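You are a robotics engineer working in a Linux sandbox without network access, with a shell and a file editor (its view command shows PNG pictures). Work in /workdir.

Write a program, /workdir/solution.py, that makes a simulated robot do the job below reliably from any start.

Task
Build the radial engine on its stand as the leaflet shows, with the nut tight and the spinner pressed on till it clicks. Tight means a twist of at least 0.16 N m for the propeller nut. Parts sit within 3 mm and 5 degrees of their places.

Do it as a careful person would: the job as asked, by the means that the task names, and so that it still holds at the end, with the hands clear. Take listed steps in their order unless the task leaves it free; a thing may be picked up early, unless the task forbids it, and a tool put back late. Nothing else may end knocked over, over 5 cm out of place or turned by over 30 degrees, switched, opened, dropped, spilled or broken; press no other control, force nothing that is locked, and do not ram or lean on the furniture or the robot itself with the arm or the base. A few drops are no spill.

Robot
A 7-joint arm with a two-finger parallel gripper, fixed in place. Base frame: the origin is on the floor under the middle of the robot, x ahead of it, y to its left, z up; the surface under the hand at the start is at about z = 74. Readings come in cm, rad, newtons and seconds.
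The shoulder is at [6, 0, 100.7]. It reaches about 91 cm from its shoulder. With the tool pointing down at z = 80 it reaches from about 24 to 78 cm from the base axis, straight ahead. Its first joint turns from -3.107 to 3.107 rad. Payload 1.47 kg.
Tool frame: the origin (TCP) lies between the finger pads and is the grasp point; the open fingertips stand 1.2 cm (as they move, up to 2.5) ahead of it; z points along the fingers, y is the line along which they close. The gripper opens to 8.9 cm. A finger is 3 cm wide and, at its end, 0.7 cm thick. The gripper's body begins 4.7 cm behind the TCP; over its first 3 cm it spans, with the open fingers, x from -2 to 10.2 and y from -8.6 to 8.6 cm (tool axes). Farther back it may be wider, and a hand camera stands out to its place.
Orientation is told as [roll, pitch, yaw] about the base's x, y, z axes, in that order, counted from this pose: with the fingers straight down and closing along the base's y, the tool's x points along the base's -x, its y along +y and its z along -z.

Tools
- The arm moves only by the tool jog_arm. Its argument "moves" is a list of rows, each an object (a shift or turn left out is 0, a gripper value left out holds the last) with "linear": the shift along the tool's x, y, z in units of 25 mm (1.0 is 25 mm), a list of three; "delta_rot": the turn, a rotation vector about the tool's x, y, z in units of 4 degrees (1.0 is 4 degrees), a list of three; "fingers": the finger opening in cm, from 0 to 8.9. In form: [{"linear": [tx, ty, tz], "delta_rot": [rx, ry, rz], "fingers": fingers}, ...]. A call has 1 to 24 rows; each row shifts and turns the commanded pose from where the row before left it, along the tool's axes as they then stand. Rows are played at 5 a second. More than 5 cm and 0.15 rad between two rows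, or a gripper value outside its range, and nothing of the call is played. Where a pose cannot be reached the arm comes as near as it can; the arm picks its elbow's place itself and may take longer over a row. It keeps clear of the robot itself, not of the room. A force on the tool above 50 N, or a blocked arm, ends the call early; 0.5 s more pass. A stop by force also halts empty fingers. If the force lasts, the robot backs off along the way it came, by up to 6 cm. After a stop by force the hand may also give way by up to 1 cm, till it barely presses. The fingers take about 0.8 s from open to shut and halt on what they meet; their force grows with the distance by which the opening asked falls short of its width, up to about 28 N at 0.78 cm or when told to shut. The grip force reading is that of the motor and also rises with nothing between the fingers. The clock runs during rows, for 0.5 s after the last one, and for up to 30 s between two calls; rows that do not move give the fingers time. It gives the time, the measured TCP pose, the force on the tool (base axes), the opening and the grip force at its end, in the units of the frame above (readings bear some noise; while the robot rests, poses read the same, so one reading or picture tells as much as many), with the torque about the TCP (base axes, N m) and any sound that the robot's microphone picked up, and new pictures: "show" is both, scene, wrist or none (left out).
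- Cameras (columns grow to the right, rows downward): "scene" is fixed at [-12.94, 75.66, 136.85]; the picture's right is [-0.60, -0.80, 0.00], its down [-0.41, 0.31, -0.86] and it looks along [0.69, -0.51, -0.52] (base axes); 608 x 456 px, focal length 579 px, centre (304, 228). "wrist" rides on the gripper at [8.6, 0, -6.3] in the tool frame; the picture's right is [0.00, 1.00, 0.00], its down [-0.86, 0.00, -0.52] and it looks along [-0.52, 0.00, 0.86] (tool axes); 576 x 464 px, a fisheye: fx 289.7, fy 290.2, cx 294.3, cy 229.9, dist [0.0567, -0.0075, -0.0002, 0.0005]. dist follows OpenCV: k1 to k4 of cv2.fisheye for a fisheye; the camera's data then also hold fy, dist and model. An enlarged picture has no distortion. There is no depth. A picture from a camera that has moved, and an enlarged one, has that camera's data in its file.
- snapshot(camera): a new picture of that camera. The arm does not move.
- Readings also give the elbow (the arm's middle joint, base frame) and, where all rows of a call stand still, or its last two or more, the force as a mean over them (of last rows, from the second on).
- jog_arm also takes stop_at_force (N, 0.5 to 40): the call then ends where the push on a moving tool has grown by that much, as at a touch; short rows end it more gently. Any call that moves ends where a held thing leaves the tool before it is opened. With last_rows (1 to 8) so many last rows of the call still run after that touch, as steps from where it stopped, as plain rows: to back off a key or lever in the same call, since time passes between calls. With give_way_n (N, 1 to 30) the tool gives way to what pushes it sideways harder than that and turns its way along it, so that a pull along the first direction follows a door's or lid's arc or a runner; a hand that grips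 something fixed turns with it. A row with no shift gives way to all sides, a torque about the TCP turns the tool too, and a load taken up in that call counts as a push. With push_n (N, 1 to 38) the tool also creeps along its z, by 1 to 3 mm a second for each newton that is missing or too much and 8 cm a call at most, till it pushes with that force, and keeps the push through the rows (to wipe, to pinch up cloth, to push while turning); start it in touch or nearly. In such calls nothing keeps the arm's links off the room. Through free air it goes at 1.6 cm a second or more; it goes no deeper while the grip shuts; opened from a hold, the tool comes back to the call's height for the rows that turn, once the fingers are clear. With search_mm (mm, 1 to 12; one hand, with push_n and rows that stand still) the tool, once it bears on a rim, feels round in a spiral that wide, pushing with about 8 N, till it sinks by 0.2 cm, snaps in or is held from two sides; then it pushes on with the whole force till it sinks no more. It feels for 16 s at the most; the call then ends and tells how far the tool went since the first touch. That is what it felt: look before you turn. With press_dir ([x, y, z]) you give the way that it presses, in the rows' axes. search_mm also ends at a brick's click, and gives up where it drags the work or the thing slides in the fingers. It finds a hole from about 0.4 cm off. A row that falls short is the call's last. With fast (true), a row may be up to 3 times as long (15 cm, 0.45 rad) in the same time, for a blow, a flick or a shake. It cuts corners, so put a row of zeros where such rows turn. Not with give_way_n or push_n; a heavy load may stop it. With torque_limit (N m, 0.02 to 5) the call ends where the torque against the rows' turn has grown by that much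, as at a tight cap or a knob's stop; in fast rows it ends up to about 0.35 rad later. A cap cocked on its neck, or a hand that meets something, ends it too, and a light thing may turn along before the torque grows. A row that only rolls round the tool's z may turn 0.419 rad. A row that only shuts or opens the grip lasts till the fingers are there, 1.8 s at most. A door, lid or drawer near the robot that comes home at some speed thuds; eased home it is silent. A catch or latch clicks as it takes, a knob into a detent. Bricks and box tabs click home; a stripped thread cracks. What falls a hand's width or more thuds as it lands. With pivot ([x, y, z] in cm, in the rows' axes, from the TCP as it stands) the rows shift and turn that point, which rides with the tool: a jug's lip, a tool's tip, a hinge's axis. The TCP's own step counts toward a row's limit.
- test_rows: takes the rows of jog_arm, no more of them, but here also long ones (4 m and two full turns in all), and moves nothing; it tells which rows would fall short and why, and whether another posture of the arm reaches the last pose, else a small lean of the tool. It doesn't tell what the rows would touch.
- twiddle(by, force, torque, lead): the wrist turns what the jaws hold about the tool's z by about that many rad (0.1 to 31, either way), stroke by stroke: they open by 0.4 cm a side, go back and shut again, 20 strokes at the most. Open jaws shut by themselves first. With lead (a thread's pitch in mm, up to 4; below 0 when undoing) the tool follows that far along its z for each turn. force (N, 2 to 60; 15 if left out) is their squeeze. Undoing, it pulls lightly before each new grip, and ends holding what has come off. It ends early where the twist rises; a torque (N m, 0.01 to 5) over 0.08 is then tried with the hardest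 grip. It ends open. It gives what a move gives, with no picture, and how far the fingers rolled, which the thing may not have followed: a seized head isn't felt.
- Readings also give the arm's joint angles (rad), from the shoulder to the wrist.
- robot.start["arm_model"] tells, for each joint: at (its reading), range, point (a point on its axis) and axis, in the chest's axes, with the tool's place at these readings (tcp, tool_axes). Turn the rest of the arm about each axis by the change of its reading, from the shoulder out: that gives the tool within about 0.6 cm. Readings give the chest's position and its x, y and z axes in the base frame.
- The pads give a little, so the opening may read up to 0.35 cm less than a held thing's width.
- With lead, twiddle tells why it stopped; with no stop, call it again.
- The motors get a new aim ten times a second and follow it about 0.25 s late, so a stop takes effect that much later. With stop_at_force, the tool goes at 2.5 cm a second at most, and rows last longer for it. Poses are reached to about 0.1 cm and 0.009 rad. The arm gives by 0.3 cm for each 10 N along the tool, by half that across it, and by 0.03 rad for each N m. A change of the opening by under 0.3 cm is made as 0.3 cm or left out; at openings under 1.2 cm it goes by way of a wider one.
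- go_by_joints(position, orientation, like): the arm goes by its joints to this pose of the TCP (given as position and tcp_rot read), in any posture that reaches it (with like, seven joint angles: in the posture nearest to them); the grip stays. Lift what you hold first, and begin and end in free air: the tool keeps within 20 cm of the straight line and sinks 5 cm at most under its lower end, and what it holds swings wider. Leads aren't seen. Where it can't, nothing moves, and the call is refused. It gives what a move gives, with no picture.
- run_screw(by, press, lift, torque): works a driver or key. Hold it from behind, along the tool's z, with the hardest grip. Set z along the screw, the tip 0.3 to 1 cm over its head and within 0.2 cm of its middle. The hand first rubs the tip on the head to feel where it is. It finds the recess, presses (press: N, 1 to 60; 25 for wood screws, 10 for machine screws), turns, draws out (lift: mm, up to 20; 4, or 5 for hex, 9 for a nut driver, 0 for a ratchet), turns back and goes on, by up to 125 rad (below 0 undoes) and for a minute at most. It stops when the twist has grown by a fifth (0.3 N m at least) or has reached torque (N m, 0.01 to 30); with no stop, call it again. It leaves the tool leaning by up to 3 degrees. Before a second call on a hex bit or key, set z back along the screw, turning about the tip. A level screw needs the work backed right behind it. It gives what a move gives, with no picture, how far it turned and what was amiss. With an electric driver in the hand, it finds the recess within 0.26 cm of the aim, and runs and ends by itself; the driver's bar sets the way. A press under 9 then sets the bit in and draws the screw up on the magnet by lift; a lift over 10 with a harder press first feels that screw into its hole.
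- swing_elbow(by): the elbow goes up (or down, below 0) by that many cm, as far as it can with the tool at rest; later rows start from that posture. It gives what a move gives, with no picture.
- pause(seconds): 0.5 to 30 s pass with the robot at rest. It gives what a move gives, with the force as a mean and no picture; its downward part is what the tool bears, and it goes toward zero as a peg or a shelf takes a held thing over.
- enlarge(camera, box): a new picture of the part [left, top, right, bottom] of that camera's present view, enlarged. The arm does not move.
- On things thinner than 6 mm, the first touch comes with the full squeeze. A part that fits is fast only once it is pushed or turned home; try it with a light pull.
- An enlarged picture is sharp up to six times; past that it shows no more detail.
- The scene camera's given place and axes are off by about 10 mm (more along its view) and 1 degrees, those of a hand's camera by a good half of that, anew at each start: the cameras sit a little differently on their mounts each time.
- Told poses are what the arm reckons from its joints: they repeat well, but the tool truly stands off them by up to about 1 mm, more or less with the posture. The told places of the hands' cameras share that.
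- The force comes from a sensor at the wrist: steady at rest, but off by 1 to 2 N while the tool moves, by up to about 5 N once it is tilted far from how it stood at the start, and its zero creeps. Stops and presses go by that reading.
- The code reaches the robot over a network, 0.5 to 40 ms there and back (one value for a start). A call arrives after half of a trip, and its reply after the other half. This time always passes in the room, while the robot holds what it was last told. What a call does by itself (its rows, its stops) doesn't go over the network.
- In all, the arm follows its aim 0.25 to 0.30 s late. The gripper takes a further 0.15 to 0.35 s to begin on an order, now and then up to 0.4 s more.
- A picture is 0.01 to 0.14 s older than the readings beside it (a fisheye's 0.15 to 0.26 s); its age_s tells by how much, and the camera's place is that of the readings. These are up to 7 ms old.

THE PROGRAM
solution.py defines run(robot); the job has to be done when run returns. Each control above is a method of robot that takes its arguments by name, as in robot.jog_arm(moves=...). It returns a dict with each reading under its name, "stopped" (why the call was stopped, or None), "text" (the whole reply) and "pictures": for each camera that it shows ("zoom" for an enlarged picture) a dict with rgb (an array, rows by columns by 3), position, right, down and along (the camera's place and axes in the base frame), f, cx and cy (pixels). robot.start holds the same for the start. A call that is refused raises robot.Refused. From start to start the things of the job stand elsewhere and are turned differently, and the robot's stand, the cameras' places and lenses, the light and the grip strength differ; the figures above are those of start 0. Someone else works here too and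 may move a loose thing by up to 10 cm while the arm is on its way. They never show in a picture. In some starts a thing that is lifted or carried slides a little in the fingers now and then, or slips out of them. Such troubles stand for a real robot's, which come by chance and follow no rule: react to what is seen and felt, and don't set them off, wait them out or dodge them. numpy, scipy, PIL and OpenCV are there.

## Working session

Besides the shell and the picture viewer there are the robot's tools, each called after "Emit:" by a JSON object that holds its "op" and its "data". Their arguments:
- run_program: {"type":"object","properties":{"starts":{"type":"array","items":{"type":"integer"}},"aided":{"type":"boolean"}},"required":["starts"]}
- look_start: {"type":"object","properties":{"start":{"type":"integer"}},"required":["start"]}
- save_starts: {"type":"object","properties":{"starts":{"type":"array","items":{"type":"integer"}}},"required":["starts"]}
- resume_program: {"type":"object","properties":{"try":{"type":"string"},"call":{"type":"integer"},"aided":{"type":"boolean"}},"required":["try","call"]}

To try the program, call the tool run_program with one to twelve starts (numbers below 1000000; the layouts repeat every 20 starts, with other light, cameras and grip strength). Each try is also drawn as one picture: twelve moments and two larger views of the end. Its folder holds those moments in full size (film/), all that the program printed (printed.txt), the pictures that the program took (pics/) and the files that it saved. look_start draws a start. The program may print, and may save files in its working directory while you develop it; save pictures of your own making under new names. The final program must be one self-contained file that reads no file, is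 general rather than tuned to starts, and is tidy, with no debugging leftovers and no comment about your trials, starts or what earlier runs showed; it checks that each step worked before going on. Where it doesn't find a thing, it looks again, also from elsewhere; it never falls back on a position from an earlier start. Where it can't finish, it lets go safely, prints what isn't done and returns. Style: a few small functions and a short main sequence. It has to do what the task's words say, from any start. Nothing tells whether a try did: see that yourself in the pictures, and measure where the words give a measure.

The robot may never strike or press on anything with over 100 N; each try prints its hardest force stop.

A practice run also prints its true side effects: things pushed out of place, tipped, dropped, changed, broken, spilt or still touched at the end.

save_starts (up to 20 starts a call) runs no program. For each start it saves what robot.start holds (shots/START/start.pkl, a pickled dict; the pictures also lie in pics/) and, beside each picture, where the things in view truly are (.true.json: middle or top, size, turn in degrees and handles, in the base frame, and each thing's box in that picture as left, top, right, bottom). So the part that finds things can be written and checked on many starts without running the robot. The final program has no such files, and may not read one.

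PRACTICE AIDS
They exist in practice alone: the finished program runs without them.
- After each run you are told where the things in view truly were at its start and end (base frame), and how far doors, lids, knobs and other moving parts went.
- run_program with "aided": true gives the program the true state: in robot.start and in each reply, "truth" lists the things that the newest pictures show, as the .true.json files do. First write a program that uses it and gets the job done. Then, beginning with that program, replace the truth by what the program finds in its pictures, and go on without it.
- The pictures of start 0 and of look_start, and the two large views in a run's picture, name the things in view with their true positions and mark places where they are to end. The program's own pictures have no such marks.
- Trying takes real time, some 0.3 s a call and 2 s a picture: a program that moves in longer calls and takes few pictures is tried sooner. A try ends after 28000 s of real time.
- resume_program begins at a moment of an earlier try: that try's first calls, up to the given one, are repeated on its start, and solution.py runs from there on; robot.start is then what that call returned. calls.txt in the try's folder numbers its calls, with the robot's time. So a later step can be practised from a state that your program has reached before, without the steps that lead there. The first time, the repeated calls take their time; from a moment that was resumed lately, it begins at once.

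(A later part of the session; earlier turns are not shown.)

View /workdir/v/a.png

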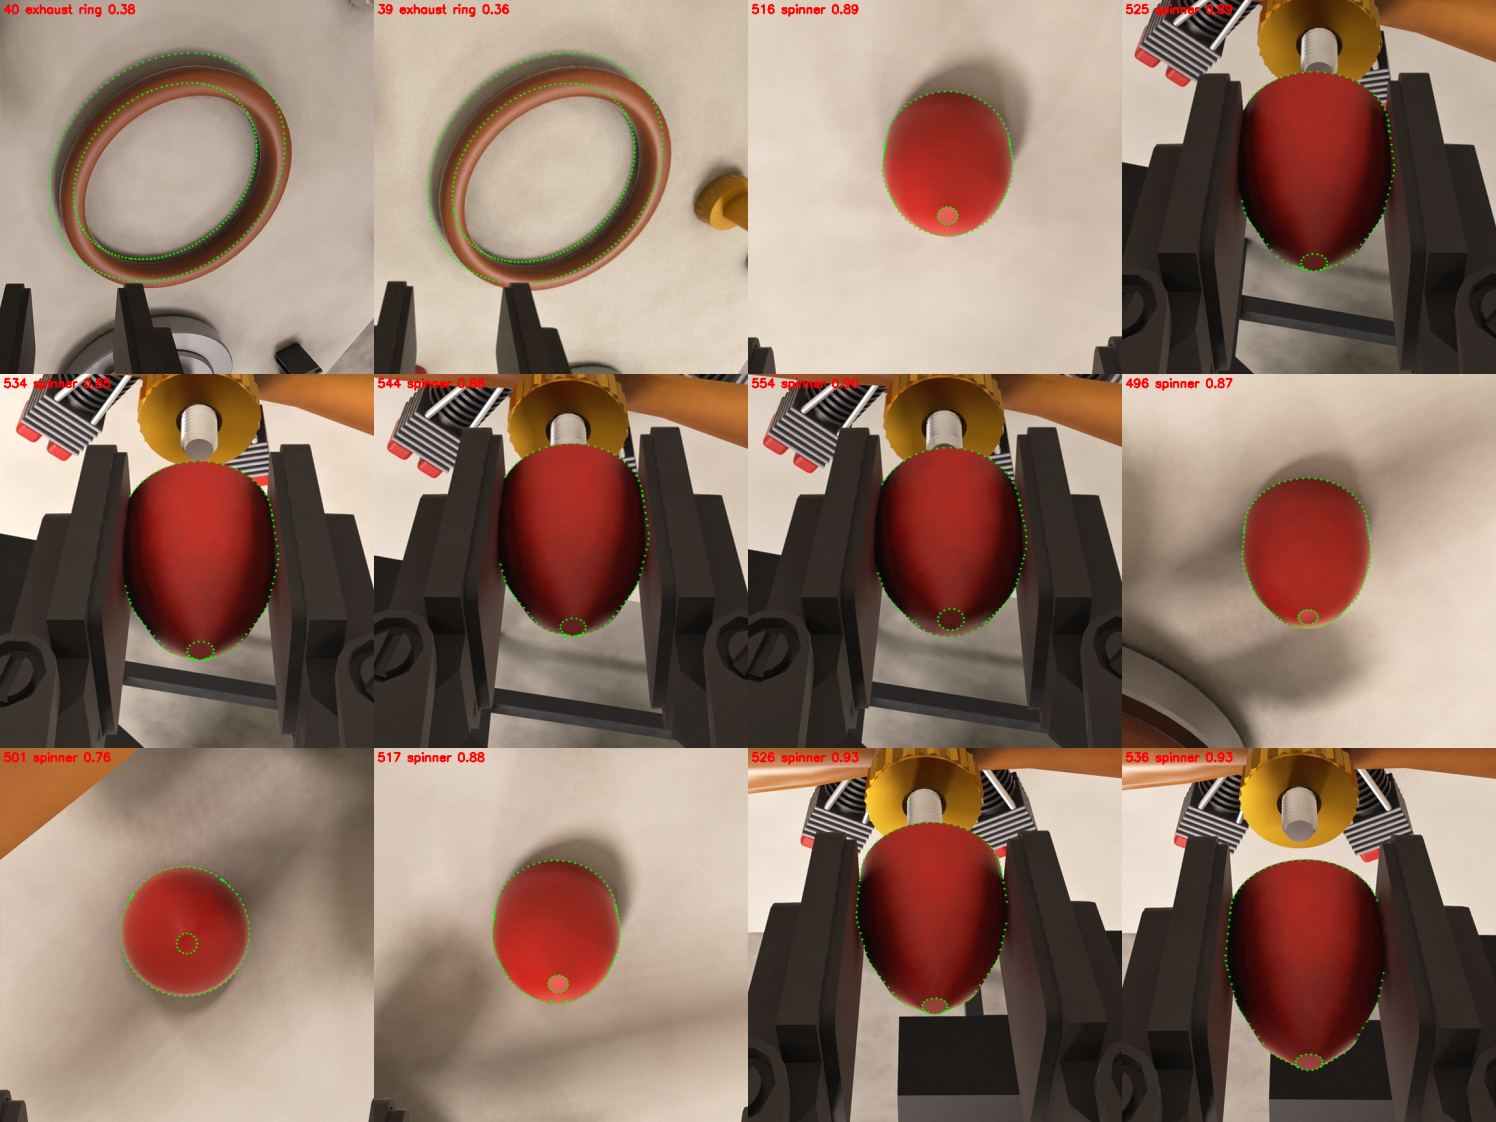

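```bash
cd /workdir && grep -A22 "take (0.0s) spinner" runs/022_start16/log.txt | grep -v "stops so far" | cut -c1-200 | head -16; for s in 12 13 14 18 6 9 11; do echo "-- $s"; grep -A9 "take (0.0s) spinner" runs/022_start$s/log.txt | grep "fit\|feel\|TEXT\|click_on\|enter" | cut -c1-150; done; grep CHECKPOINT runs/022_start{5,16}/log.txt | grep spinner
```

```text
[521 t975] take (0.0s) spinner post [-0.02 64.61 76.75 -0.28 -0.01 -0.  ] w 2.69 q [-0.04  0.84  0.03  1.4  -0.04  0.9  -0.26] F [-0.4, -0.5, -0.1]
[521 t975] plan_lift (0.0s) aside 0.0 3
[525 t984]   fit spinner q=0.89 d=[ 0.14 -0.11 -0.25] r(deg)=[0.43 0.16 0.  ] err [-0.03  0.14 -0.05] yaw 0.0 truetilt 0
[528 t988]     feel False left [0.02 0.02 0.77] F [-1.1, -0.7, -0.1] M [0.09, -0.12, 0.0]
[531 t992]   STOP jog_arm stopped in row 4: the force on the tool passed its limit at 50 N (the readings are from after the stop); the commanded pose is now the measured one [43.87, 29.74, 89.72] F [-
[531 t993] click_on (0.0s) False h -0.04
[534 t997]   fit spinner q=0.85 d=[-0.08  0.03 -0.39] r(deg)=[ 0.75 -3.39  0.03] err [-0.04  0.05 -0.08] yaw 0.0 truetilt 4
[537 t1001]     feel False left [0.03 0.02 0.74] F [-1.1, -0.8, 0.1] M [0.1, -0.12, 0.0]
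[540 t1007] click_on (0.0s) False h 0.23
[544 t1012]   fit spinner q=0.88 d=[-0.    0.    0.01] r(deg)=[0.02 0.06 0.  ] err [-0.06  0.16 -0.06] yaw 0.0 truetilt 0
-- 12
[507 t950]   fit spinner q=0.86 d=[0.   0.02 0.05] r(deg)=[0.17 0.04 0.  ] err [-0.15 -0.09 -0.09] yaw 0.0 truetilt 0
[510 t955]     feel False left [-0.   -0.01  0.18] F [-0.7, 0.1, 0.7] M [-0.02, -0.09, -0.01]
[512 t957]   TEXT jog_arm heard: snap
[512 t959] click_on (0.0s) True h 0.06
[512 t959] enter (0.4s) post [ 0.32 48.24 90.08 -0.21 -0.    0.  ] w 2.64 q [ 0.15  0.12  0.17  2.1  -0.03  0.92 -0.19] F [-10.3, -3.3, 20.0]
[519 t968]   fit spinner q=0.85 d=[ 0.04 -0.    0.1 ] r(deg)=[ 0.18 -0.45  0.  ] err [-0.08 -0.03 -0.  ] yaw 0.0 truetilt 0
-- 13
[644 t1275]   fit spinner q=0.88 d=[ 0.02 -0.05  0.03] r(deg)=[ 0.4  -0.05  0.01] err [-0.09  0.04 -0.03] yaw 0.0 truetilt 1
[647 t1280]     feel False left [-0.   -0.02  0.17] F [0.1, 0.3, 0.3] M [-0.03, 0.02, 0.02]
[649 t1282]   TEXT jog_arm heard: snap
[649 t1284] click_on (0.0s) True h -0.16
[649 t1284] enter (0.5s) post [ 0.32 48.46 89.94 -0.21 -0.01  0.01] w 2.66 q [ 0.16  0.12  0.16  2.1  -0.03  0.91 -0.19] F [-8.5, -2.3, 20.4]
[656 t1293]   fit spinner q=0.88 d=[-0.   -0.02  0.09] r(deg)=[ 0.13 -0.25 -0.  ] err [-0.01  0.09  0.08] yaw 0.0 truetilt 0
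-- 14
[498 t943]   fit spinner q=0.85 d=[-0.13  0.05  0.03] r(deg)=[-0.08  0.06  0.  ] err [-0.15 -0.11 -0.02] yaw 0.0 truetilt 0
[503 t950]   TEXT jog_arm heard: snap
[503 t952] click_on (0.0s) True h -0.10
[503 t952] enter (0.5s) post [ 0.18 56.94 89.88 -0.35  0.    0.01] w 2.65 q [ 0.09  0.39  0.1   1.73 -0.04  1.02 -0.32] F [-9.5, -1.5, 19.5]
[510 t961]   fit spinner q=0.86 d=[ 0.06 -0.    0.11] r(deg)=[ 0.24 -0.33  0.  ] err [-0.07 -0.07 -0.01] yaw 0.0 truetilt 0
-- 18
[479 t942]   fit spinner q=0.94 d=[ 0.04 -0.05 -0.01] r(deg)=[ 0.27 -0.18 -0.01] err [0.01 0.01 0.01] yaw 0.0 truetilt 0
[482 t946]     feel False left [-0.   -0.04  0.27] F [-0.8, -0.8, 1.0] M [0.15, -0.09, 0.0]
[484 t948]   TEXT jog_arm heard: snap
[484 t950] click_on (0.0s) True h 0.03
[484 t950] enter (0.6s) post [ 0.35 43.68 90.06 -0.43 -0.01  0.01] w 2.76 q [ 0.17 -0.03  0.18  2.28  0.    0.88 -0.43] F [-10.0, -3.6, 19.3]
[491 t959]   fit spinner q=0.91 d=[0.03 0.01 0.14] r(deg)=[ 0.11  0.05 -0.  ] err [0.07 0.09 0.1 ] yaw 0.0 truetilt 0
-- 6
[662 t1308]   fit spinner q=0.90 d=[ 0.08 -0.04 -0.04] r(deg)=[-0.03  0.34 -0.  ] err [-0.03  0.01  0.04] yaw 0.0 truetilt 0
[665 t1313]     feel False left [-0.    0.01  0.23] F [-0.9, -0.5, 1.1] M [0.08, -0.13, 0.04]
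[667 t1315]   TEXT jog_arm heard: snap
[667 t1317] click_on (0.0s) True h 0.01
[667 t1317] enter (0.6s) post [ 0.19 51.94 90.   -0.07  0.    0.  ] w 2.66 q [ 0.1   0.24  0.1   1.95 -0.03  0.96 -0.05] F [-9.6, -1.7, 20.3]
[674 t1326]   fit spinner q=0.89 d=[0.03 0.01 0.11] r(deg)=[-0.02 -0.25  0.  ] err [0.02 0.05 0.06] yaw 0.0 truetilt 0
-- 9
[533 t1011]   fit spinner q=0.94 d=[ 0.09 -0.05 -0.  ] r(deg)=[0.05 0.5  0.  ] err [-0.04  0.1   0.05] yaw 0.0 truetilt 1
[538 t1017]   TEXT jog_arm heard: snap
[538 t1020] click_on (0.0s) True h -0.46
[538 t1020] enter (0.5s) post [ 1.14 56.23 89.55 -0.44 -0.01 -0.01] w 2.79 q [ 0.69  0.43  0.52  1.75 -0.26  1.03 -0.27] F [-2.2, -7.0, 19.7]
[545 t1028]   fit spinner q=0.90 d=[0.02 0.05 0.15] r(deg)=[ 0.17  0.06 -0.  ] err [-0.09  0.11  0.07] yaw 0.0 truetilt 0
-- 11
[598 t1119]   fit spinner q=0.89 d=[ 0.07 -0.05 -0.05] r(deg)=[ 0.04  0.06 -0.  ] err [ 0.09 -0.01  0.01] yaw 0.0 truetilt 0
[604 t1130] click_on (0.0s) False h -0.46
[608 t1135]   fit spinner q=0.91 d=[-0.23  0.01 -0.65] r(deg)=[ 0.27 -0.32  0.01] err [0.07 0.   0.01] yaw 0.0 truetilt 1
[611 t1140]     feel False left [0.   0.03 0.28] F [-0.4, -1.0, 0.7] M [0.14, -0.04, 0.02]
[614 t1144]   TEXT jog_arm heard: snap
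[614 t1146] click_on (0.0s) True h -0.61
[614 t1146] enter (0.6s) post [ 0.45 57.28 88.71  0.2  -0.    0.01] w 2.76 q [ 0.33  0.41  0.15  1.74 -0.08  0.98  0.25] F [-4.0, -3.7, 16.0]
[621 t1155]   fit spinner q=0.91 d=[ 0.02 -0.01  0.1 ] r(deg)=[ 0.04 -0.16 -0.  ] err [0.11 0.06 0.03] yaw 0.0 truetilt 0
runs/022_start5/log.txt:[492 t957] CHECKPOINT spinner
runs/022_start16/log.txt:[512 t959] CHECKPOINT spinner
```

```bash
cd /workdir && ls runs/022_start19/film | tr '\n' ' '; python - <<'E'
from PIL import Image
im=Image.open('/workdir/runs/022_start19/film.png'); print(im.size)
E
```

```text
00_0s.png 01_29s.png 02_53s.png 03_89s.png 04_116s.png 05_150s.png 06_189s.png 07_249s.png 08_309s.png 09_384s.png 10_474s.png 11_569s.png (1280, 1000)
```

View /workdir/runs/022_start19/film.png

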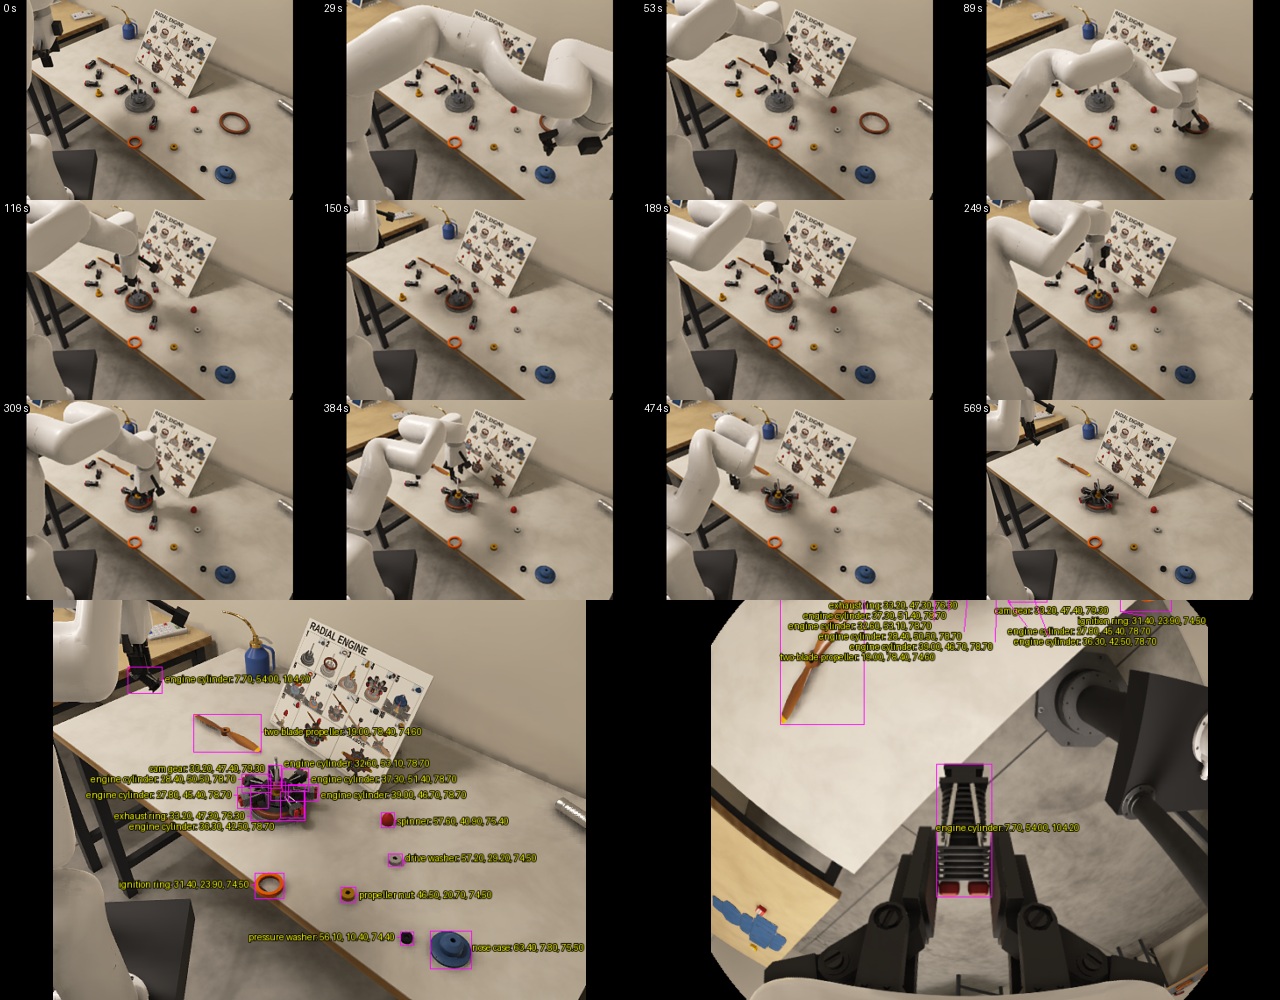

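```bash
cd /workdir && wc -l src/*.py dev/debug.py && cat src/a_base.py src/b_shapes.py
```

```text
   79 src/a_base.py
  226 src/b_shapes.py
  311 src/c_vision.py
  114 src/d_arm.py
  213 src/e_plan.py
  369 src/f_job.py
  100 dev/debug.py
 1412 total
"""Builds the radial engine on its stand, in the leaflet's order.

Lengths are in cm, angles in rad, poses are 4 x 4 matrices in the base frame.
Things are found by their colour in a map of the table and measured by fitting
the edges of their models to enlarged pictures of the wrist camera.
"""
from contextlib import suppress
from dataclasses import dataclass, field
from itertools import combinations, product

import cv2
import numpy as np
from scipy.optimize import least_squares
from scipy.spatial import Delaunay, cKDTree
from scipy.spatial.transform import Rotation

PI = np.pi
TABLE = 74.0
SHOULDER = np.array([6.0, 0.0, 100.7])
inv, norm = np.linalg.inv, np.linalg.norm


class Trouble(Exception):
    """A step did not work."""


# ---------------------------------------------------------------- poses

def frame(place=(0, 0, 0), turn=(0, 0, 0)):
    pose = np.eye(4)
    pose[:3, :3] = Rotation.from_rotvec(turn).as_matrix()
    pose[:3, 3] = place
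    return pose


def shift(x=0.0, y=0.0, z=0.0):
    return frame((x, y, z))


def turn(x=0.0, y=0.0, z=0.0):
    return frame(turn=(x, y, z))


def apply(pose, points):
    return np.asarray(points, float) @ pose[:3, :3].T + pose[:3, 3]


def unit(v):
    return v / np.maximum(norm(v, axis=-1, keepdims=True), 1e-9)


def wrap(angle, period=2 * PI):
    return (angle + period / 2) % period - period / 2


def heading(v):
    return np.arctan2(v[1], v[0])


def turn_between(a, b):
    """The rotation vector from pose a to pose b, in a's axes."""
    return Rotation.from_matrix(a[:3, :3].T @ b[:3, :3]).as_rotvec()


def tilt_between(a, b):
    return np.arccos(np.clip(a[:3, 2] @ b[:3, 2], -1, 1))


def distance(a, b):
    return norm(a[:3, 3] - b[:3, 3])


def between(a, b, step, angle):
    """Poses on the straight way from a to b, without a."""
    way, rotation = b[:3, 3] - a[:3, 3], turn_between(a, b)
    count = int(max(norm(way) / step, norm(rotation) / angle)) + 1
    return [frame(way * s) @ a @ frame(turn=rotation * s) for s in np.arange(1, count + 1) / count]


# ---------------------------------------------------------------- models

@dataclass
class Block:
    """A box from corner low to corner high, in the axes of pose."""
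    low: tuple
    high: tuple
    colour: tuple = (1, 1, 1)
    pose: np.ndarray = field(default_factory=frame)

    def at(self, pose):
        return Block(self.low, self.high, self.colour, pose @ self.pose)

    def corners(self):
        return apply(self.pose, list(product(*zip(self.low, self.high))))

    def points(self, step):
        axes = [np.linspace(a, b, int((b - a) / step) + 2) for a, b in zip(self.low, self.high)]
        return apply(self.pose, np.stack(np.meshgrid(*axes), -1).reshape(-1, 3))

    def gap(self, points):
        local = apply(inv(self.pose), points)
        return norm(local - np.clip(local, self.low, self.high), axis=1).min()

    def hides(self, points, eye):
        local, eye = apply(inv(self.pose), points), apply(inv(self.pose), eye)
        ends = [(np.add(corner, inset) - local) / (eye - local + 1e-9)
                for corner, inset in ((self.low, 0.02), (self.high, -0.02))]
        return np.maximum(np.minimum(*ends).max(-1), 0) < np.minimum(np.maximum(*ends).min(-1), 1)


class Turned:
    """A body of revolution about z, from its outline (radius, height), counter-clockwise."""
    GRID = 0.01

    def __init__(self, outline, colour):
        self.outline, self.colour = np.array(outline, float), colour
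        cells = np.round(self.outline / self.GRID).astype(np.int32) + [0, 3]
        section = np.zeros(cells.max(0)[::-1] + 5, np.uint8)
        self.section = cv2.erode(cv2.fillPoly(section, [cells], 1), np.ones((5, 5), np.uint8)) > 0
        self.sides = np.roll(self.outline, -1, 0) - self.outline
        self.normals = unit(self.sides[:, ::-1] * [1, -1])

    def at(self, pose):
        return Turned(self.outline + [0, pose[2, 3]], self.colour)

    @staticmethod
    def circle(radius, z, step):
        angle = np.linspace(0, 2 * PI, int(2 * PI * radius / step) + 8, endpoint=False)
        return np.c_[radius * np.cos(angle), radius * np.sin(angle), np.full(len(angle), z)]

    def points(self, step):
        return np.vstack([self.circle(*(corner + side * s), step)
                          for corner, side in zip(self.outline, self.sides)
                          for s in np.arange(0, 1, step / norm(side))])

    def edges(self, eye, step):
        """Creases and silhouettes seen from eye, as (points, directions)."""
        for (r, z), side, normal, before in zip(self.outline, self.sides, self.normals,
                                                np.roll(self.normals, 1, 0)):
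            if r == 0:
                continue
            ring = self.circle(r, z, step * max(1, r / 3))
            sight = np.c_[ring[:, :2] @ eye[:2] / r - r, eye[2] - ring[:, 2]]
            ring = ring[((sight @ normal) * (sight @ before) < 0) | (normal @ before < 0.87)]
            yield ring, np.cross([0, 0, 1], ring) / r
            if abs(side[1]) > 0.35:
                cosine = (r + side[0] / side[1] * (eye[2] - z)) / max(norm(eye[:2]), 1e-6)
                for sign in (1, -1) if abs(cosine) < 1 else ():
                    ends = [(r, 0, z), (r + side[0], 0, z + side[1])]
                    yield line(*apply(turn(z=heading(eye) + sign * np.arccos(cosine)), ends), step)

    def hides(self, points, eye):
        depth = np.r_[0.06, np.arange(0.12, 2 * self.outline.max(), 0.12)]
        ray = (points[:, None] + unit(eye - points)[:, None] * depth[:, None]) / self.GRID
        rows = np.clip(ray[..., 2] + 3.5, 0, self.section.shape[0] - 1).astype(int)
        columns = np.clip(np.hypot(ray[..., 0], ray[..., 1]) + 0.5, 0, self.section.shape[1] - 1).astype(int)
        return self.section[rows, columns].any(1)


def line(a, b, step):
    way = np.subtract(b, a)
    count = max(1, int(norm(way) / step))
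    return a + way * ((np.arange(count) + 0.5) / count)[:, None], np.tile(unit(way), (count, 1))


def chain(*points):
    return list(zip(points, points[1:]))


def mirrored(lines):
    return np.vstack([lines, np.multiply(lines, [1, -1, 1])])


class Shape:
    """Solids, and the straight edges that show on them. z = 0 is the underside."""

    def __init__(self, solids, lines=(), step=0.15):
        self.solids, self.ends, self.step = solids, np.reshape(lines, (-1, 2, 3)), step
        self.lines = [line(a, b, step) for a, b in lines]
        skins = [solid.points(0.12) for solid in solids]
        self.skin = np.vstack(skins)
        self.colours = np.vstack([np.tile(s.colour, (len(p), 1)) for s, p in zip(solids, skins)])
        self.cloud = self.skin[np.unique(np.round(self.skin / 0.5), axis=0, return_index=True)[1]]
        self.box = Block(self.skin.min(0), self.skin.max(0))
        self.middle = (self.box.low + self.box.high) / 2
        self.pale = self.colours.mean() > 0.75

    def edges(self, pose, eye, screens=()):
        """Points and directions, in the shape's axes, of the edges that eye sees."""
        local = apply(inv(pose), eye)
        found = self.lines + [e for s in self.solids if isinstance(s, Turned) for e in s.edges(local, self.step)]
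        points, directions = (np.vstack(part) for part in zip(*found))
        for solid in self.solids:
            seen = ~solid.hides(points, local)
            points, directions = points[seen], directions[seen]
        for screen in screens:
            seen = ~screen.hides(apply(pose, points), eye)
            points, directions = points[seen], directions[seen]
        return points, directions


# Colours are relative to the table top.
BLACK, GREY, STEEL, SILVER = (0.22, 0.22, 0.23), (0.52, 0.54, 0.58), (0.62, 0.63, 0.67), (0.85, 0.85, 0.85)
RED, ORANGE, BRASS, YELLOW = (0.8, 0.23, 0.22), (1.08, 0.54, 0.22), (0.75, 0.52, 0.1), (1.0, 0.85, 0.3)
COPPER, WOOD, BLUE = (0.68, 0.4, 0.27), (0.8, 0.5, 0.27), (0.32, 0.46, 0.7)

SLOT_ANGLE, SLOT_RADIUS = 2 * PI / 7, 5.77
FLOOR, POST_TOP, SHAFT_TOP = 3.6, 6.0, 14.3


def bored(outline, colour):
    """The solids of a part that slides on the shaft; its bore looks dark from above."""
    top = outline[-1][1]
    return [Turned([(0.44, 0), *outline, (0.54, top), (0.44, top - 0.1)], colour),
            Block((-0.35, -0.35, 0), (0.35, 0.35, 0.01), BLACK)]


def stand_shape():
    outer, inner, slot, slope = 3.3, 2.92, 0.63, np.tan(PI / 7)
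    rim = POST_TOP - 0.1
    solids = [Turned([(0, 0), (6.4, 0), (6.4, 1.6), (4.9, 1.6), (4.9, 1.8), (4.7, 2.0), (0, 2.0)], STEEL),
              Turned([(0, FLOOR), (0.4, FLOOR), (0.4, SHAFT_TOP - 0.2), (0.3, SHAFT_TOP), (0, SHAFT_TOP)], STEEL)]
    blocks = [Block((0, -outer * slope, 3.3), (outer, outer * slope, FLOOR), GREY),
              Block((inner, slot, 3.3), (outer, outer * slope, rim), GREY),
              Block((inner, -outer * slope, 3.3), (outer, -slot, rim), GREY)]
    side = mirrored(
        chain((outer, 0, 3.3), (outer, outer * slope, 3.3))
        + chain((outer, 0, FLOOR), (outer, slot, FLOOR), (outer, slot, rim), (outer, outer * slope, rim))
        + chain((inner, inner * slope, FLOOR), (inner, slot, FLOOR), (inner, slot, rim), (inner, inner * slope, rim))
        + chain((3.22, 3.22 * slope, POST_TOP), (3.22, 0.72, POST_TOP), (3.0, 0.72, POST_TOP),
                (3.0, 3.0 * slope, POST_TOP)))
    turns = [turn(z=k * SLOT_ANGLE) for k in range(7)]
    return Shape(solids + [block.at(t) for t in turns for block in blocks],
                 np.vstack([apply(t, side) for t in turns]), step=0.3)


def cylinder_shape():
    """Lies along x, from the T-shaped foot to the red rocker covers."""
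    solids = [Block((-3.2, -1, 0), (-2.9, 1, 2.4), BLACK), Block((-2.9, -0.6, 0), (-2.44, 0.6, 2.4), BLACK),
              Block((-2.44, -1.2, 0), (-2.14, 1.2, 2.4), BLACK), Block((-2.14, -1.1, 0.7), (0.92, 1.1, 1.7), BLACK),
              Block((-2.14, -0.7, 0.2), (0.92, 0.7, 2.15), BLACK), Block((0.92, -1.25, 0), (2.53, 1.25, 2.4), GREY),
              Block((2.53, 0.2, 0.25), (3.2, 1.12, 2.15), RED), Block((2.53, -1.12, 0.25), (3.2, -0.2, 2.15), RED)]
    foot = [(-3.2, 0), (-3.2, 1), (-2.9, 1), (-2.9, 0.6), (-2.44, 0.6), (-2.44, 1.2), (-2.14, 1.2), (-2.14, 0)]
    head = [(0.92, 0), (0.92, 1.25), (2.53, 1.25), (2.53, 0)]
    lines = [((-2.1, 0.41 + side, 2.3), (0.9, 0.8 + side, 2.3)) for side in (0.105, -0.105)]
    for plan in (foot, head):
        lines += [edge for z in (0, 2.4) for edge in chain(*[(x, y, z) for x, y in plan])]
        lines += [((x, y, 0.2), (x, y, 2.4)) for x, y in plan if y > 0.9]
    lines += [edge for z in (0.3, 2.1)
              for edge in chain((2.6, 0.2, z), (3.15, 0.2, z), (3.15, 1.12, z), (2.6, 1.12, z))]
    lines += [((3.15, y, 0.4), (3.15, y, 2.0)) for y in (0.2, 1.12)]
    return Shape(solids, mirrored(lines))


def propeller_shape():
    """Lies along x. A blade is told by its half width and its twist along the way."""
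    plan = [(1.5, 0.8, 0.2), (3.5, 1.02, 0.47), (6.3, 1.35, 0.47), (10.5, 1.13, 0.26), (12, 0.83, 0.16),
            (13.5, 0.45, 0.08)]
    blade = [Block((x0, -0.9 * min(y0, y1), 0.55), (x1, 0.9 * min(y0, y1), 0.75), YELLOW if x0 == 12 else WOOD)
             for (x0, y0, _), (x1, y1, _) in chain(*plan)]
    lines = [edge for side in (1, -1) for edge in chain(*[(x, side * y, 0.65 + side * z) for x, y, z in plan])]
    return Shape(bored([(1.3, 0), (1.3, 1.3)], WOOD) + blade + [block.at(turn(z=PI)) for block in blade],
                 np.vstack([lines, apply(turn(z=PI), lines)]))


@dataclass(eq=False)
class Kind:
    """A kind of part. seat is its height on the stand; it is gripped across width, with the fingertips
    at the height tips, at one of grips; to fetch it, spare grips (pose, width) will do too."""
    name: str
    shape: Shape
    seat: float
    width: float
    tips: float
    grips: list = field(default_factory=lambda: ALL_ROUND)
    period: float = 0.0
    spare: list = ()


STAND = stand_shape()
LEAFLET, LEAFLET_LEAN = Block((-0.3, -21, 0), (0, 21, 29.7)), 0.51
LEAFLET_RULES = (20.2, 12.1, -4.05, -20.2)  # the upright lines in its lowest row of pictures
TUBE = [(5.6 + 0.6 * np.cos(a), 0.7 + 0.7 * np.sin(a)) for a in np.arange(24) * PI / 12]
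ALL_ROUND = [turn(z=k * PI / 12) for k in range(24)]

EXHAUST = Kind("exhaust ring", Shape([Turned(TUBE, COPPER)]), 1.6, 1.6, 0.15,
               [yaw @ shift(y=5.45) @ turn(z=side) for yaw in ALL_ROUND for side in (0, PI)])
GEAR = Kind("cam gear", Shape(bored([(1.65, 0), (1.65, 1.15), (0.85, 1.15), (0.85, 3.4)], BRASS)), FLOOR, 1.7, 2.4)
CYLINDER = Kind("cylinder", cylinder_shape(), FLOOR, 2.5, 0.3, [shift(x=1.3)], 2 * PI,
                [(shift(x=1.5) @ turn(z=PI), 2.5), (turn(z=PI / 2), 6.4), (turn(z=-PI / 2), 6.4)])
NOSE = Kind("nose case", Shape(bored([(3.6, 0), (3.6, 0.45), (2, 0.8), (2, 2.1), (1.25, 3)], BLUE)),
            POST_TOP, 4.0, 1.2)
IGNITION = Kind("ignition ring", Shape([Turned([(2.05, 0), (2.8, 0), (2.8, 1), (2.2, 1), (2.05, 0.85)], ORANGE)]),
                6.8, 5.6, 0.25)
DRIVE = Kind("drive washer", Shape(bored([(1.34, 0), (1.34, 1)], SILVER)), 9.0, 2.7, 0.2)
PROPELLER = Kind("propeller", propeller_shape(), 10.0, 2.6, 0.2, [turn(), turn(z=PI)], PI,
                 [(yaw, 2.6) for k, yaw in enumerate(ALL_ROUND) if k % 12 in (1, 2, 10, 11)])
PRESSURE = Kind("pressure washer", Shape(bored([(1.1, 0), (1.1, 0.8)], BLACK)), 11.3, 2.2, 0.2)
NUT = Kind("propeller nut", Shape(bored([(1.34, 0), (1.34, 1.1)], YELLOW)), 12.1, 2.7, 0.25)
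SPINNER = Kind("spinner", Shape([Turned([(0, 0), (1.4, 0), (1.4, 1), (1.17, 1.77), (0.72, 2.47), (0.2, 2.9),
                                         (0, 2.9)], RED)]), 13.33, 2.8, 0.25)
ORDER = [EXHAUST, GEAR] + [CYLINDER] * 7 + [NOSE, IGNITION, DRIVE, PROPELLER, PRESSURE, NUT, SPINNER]
PLAINEST_FIRST = [EXHAUST, PROPELLER, NOSE, IGNITION, CYLINDER, SPINNER, PRESSURE, GEAR, NUT, DRIVE]
```

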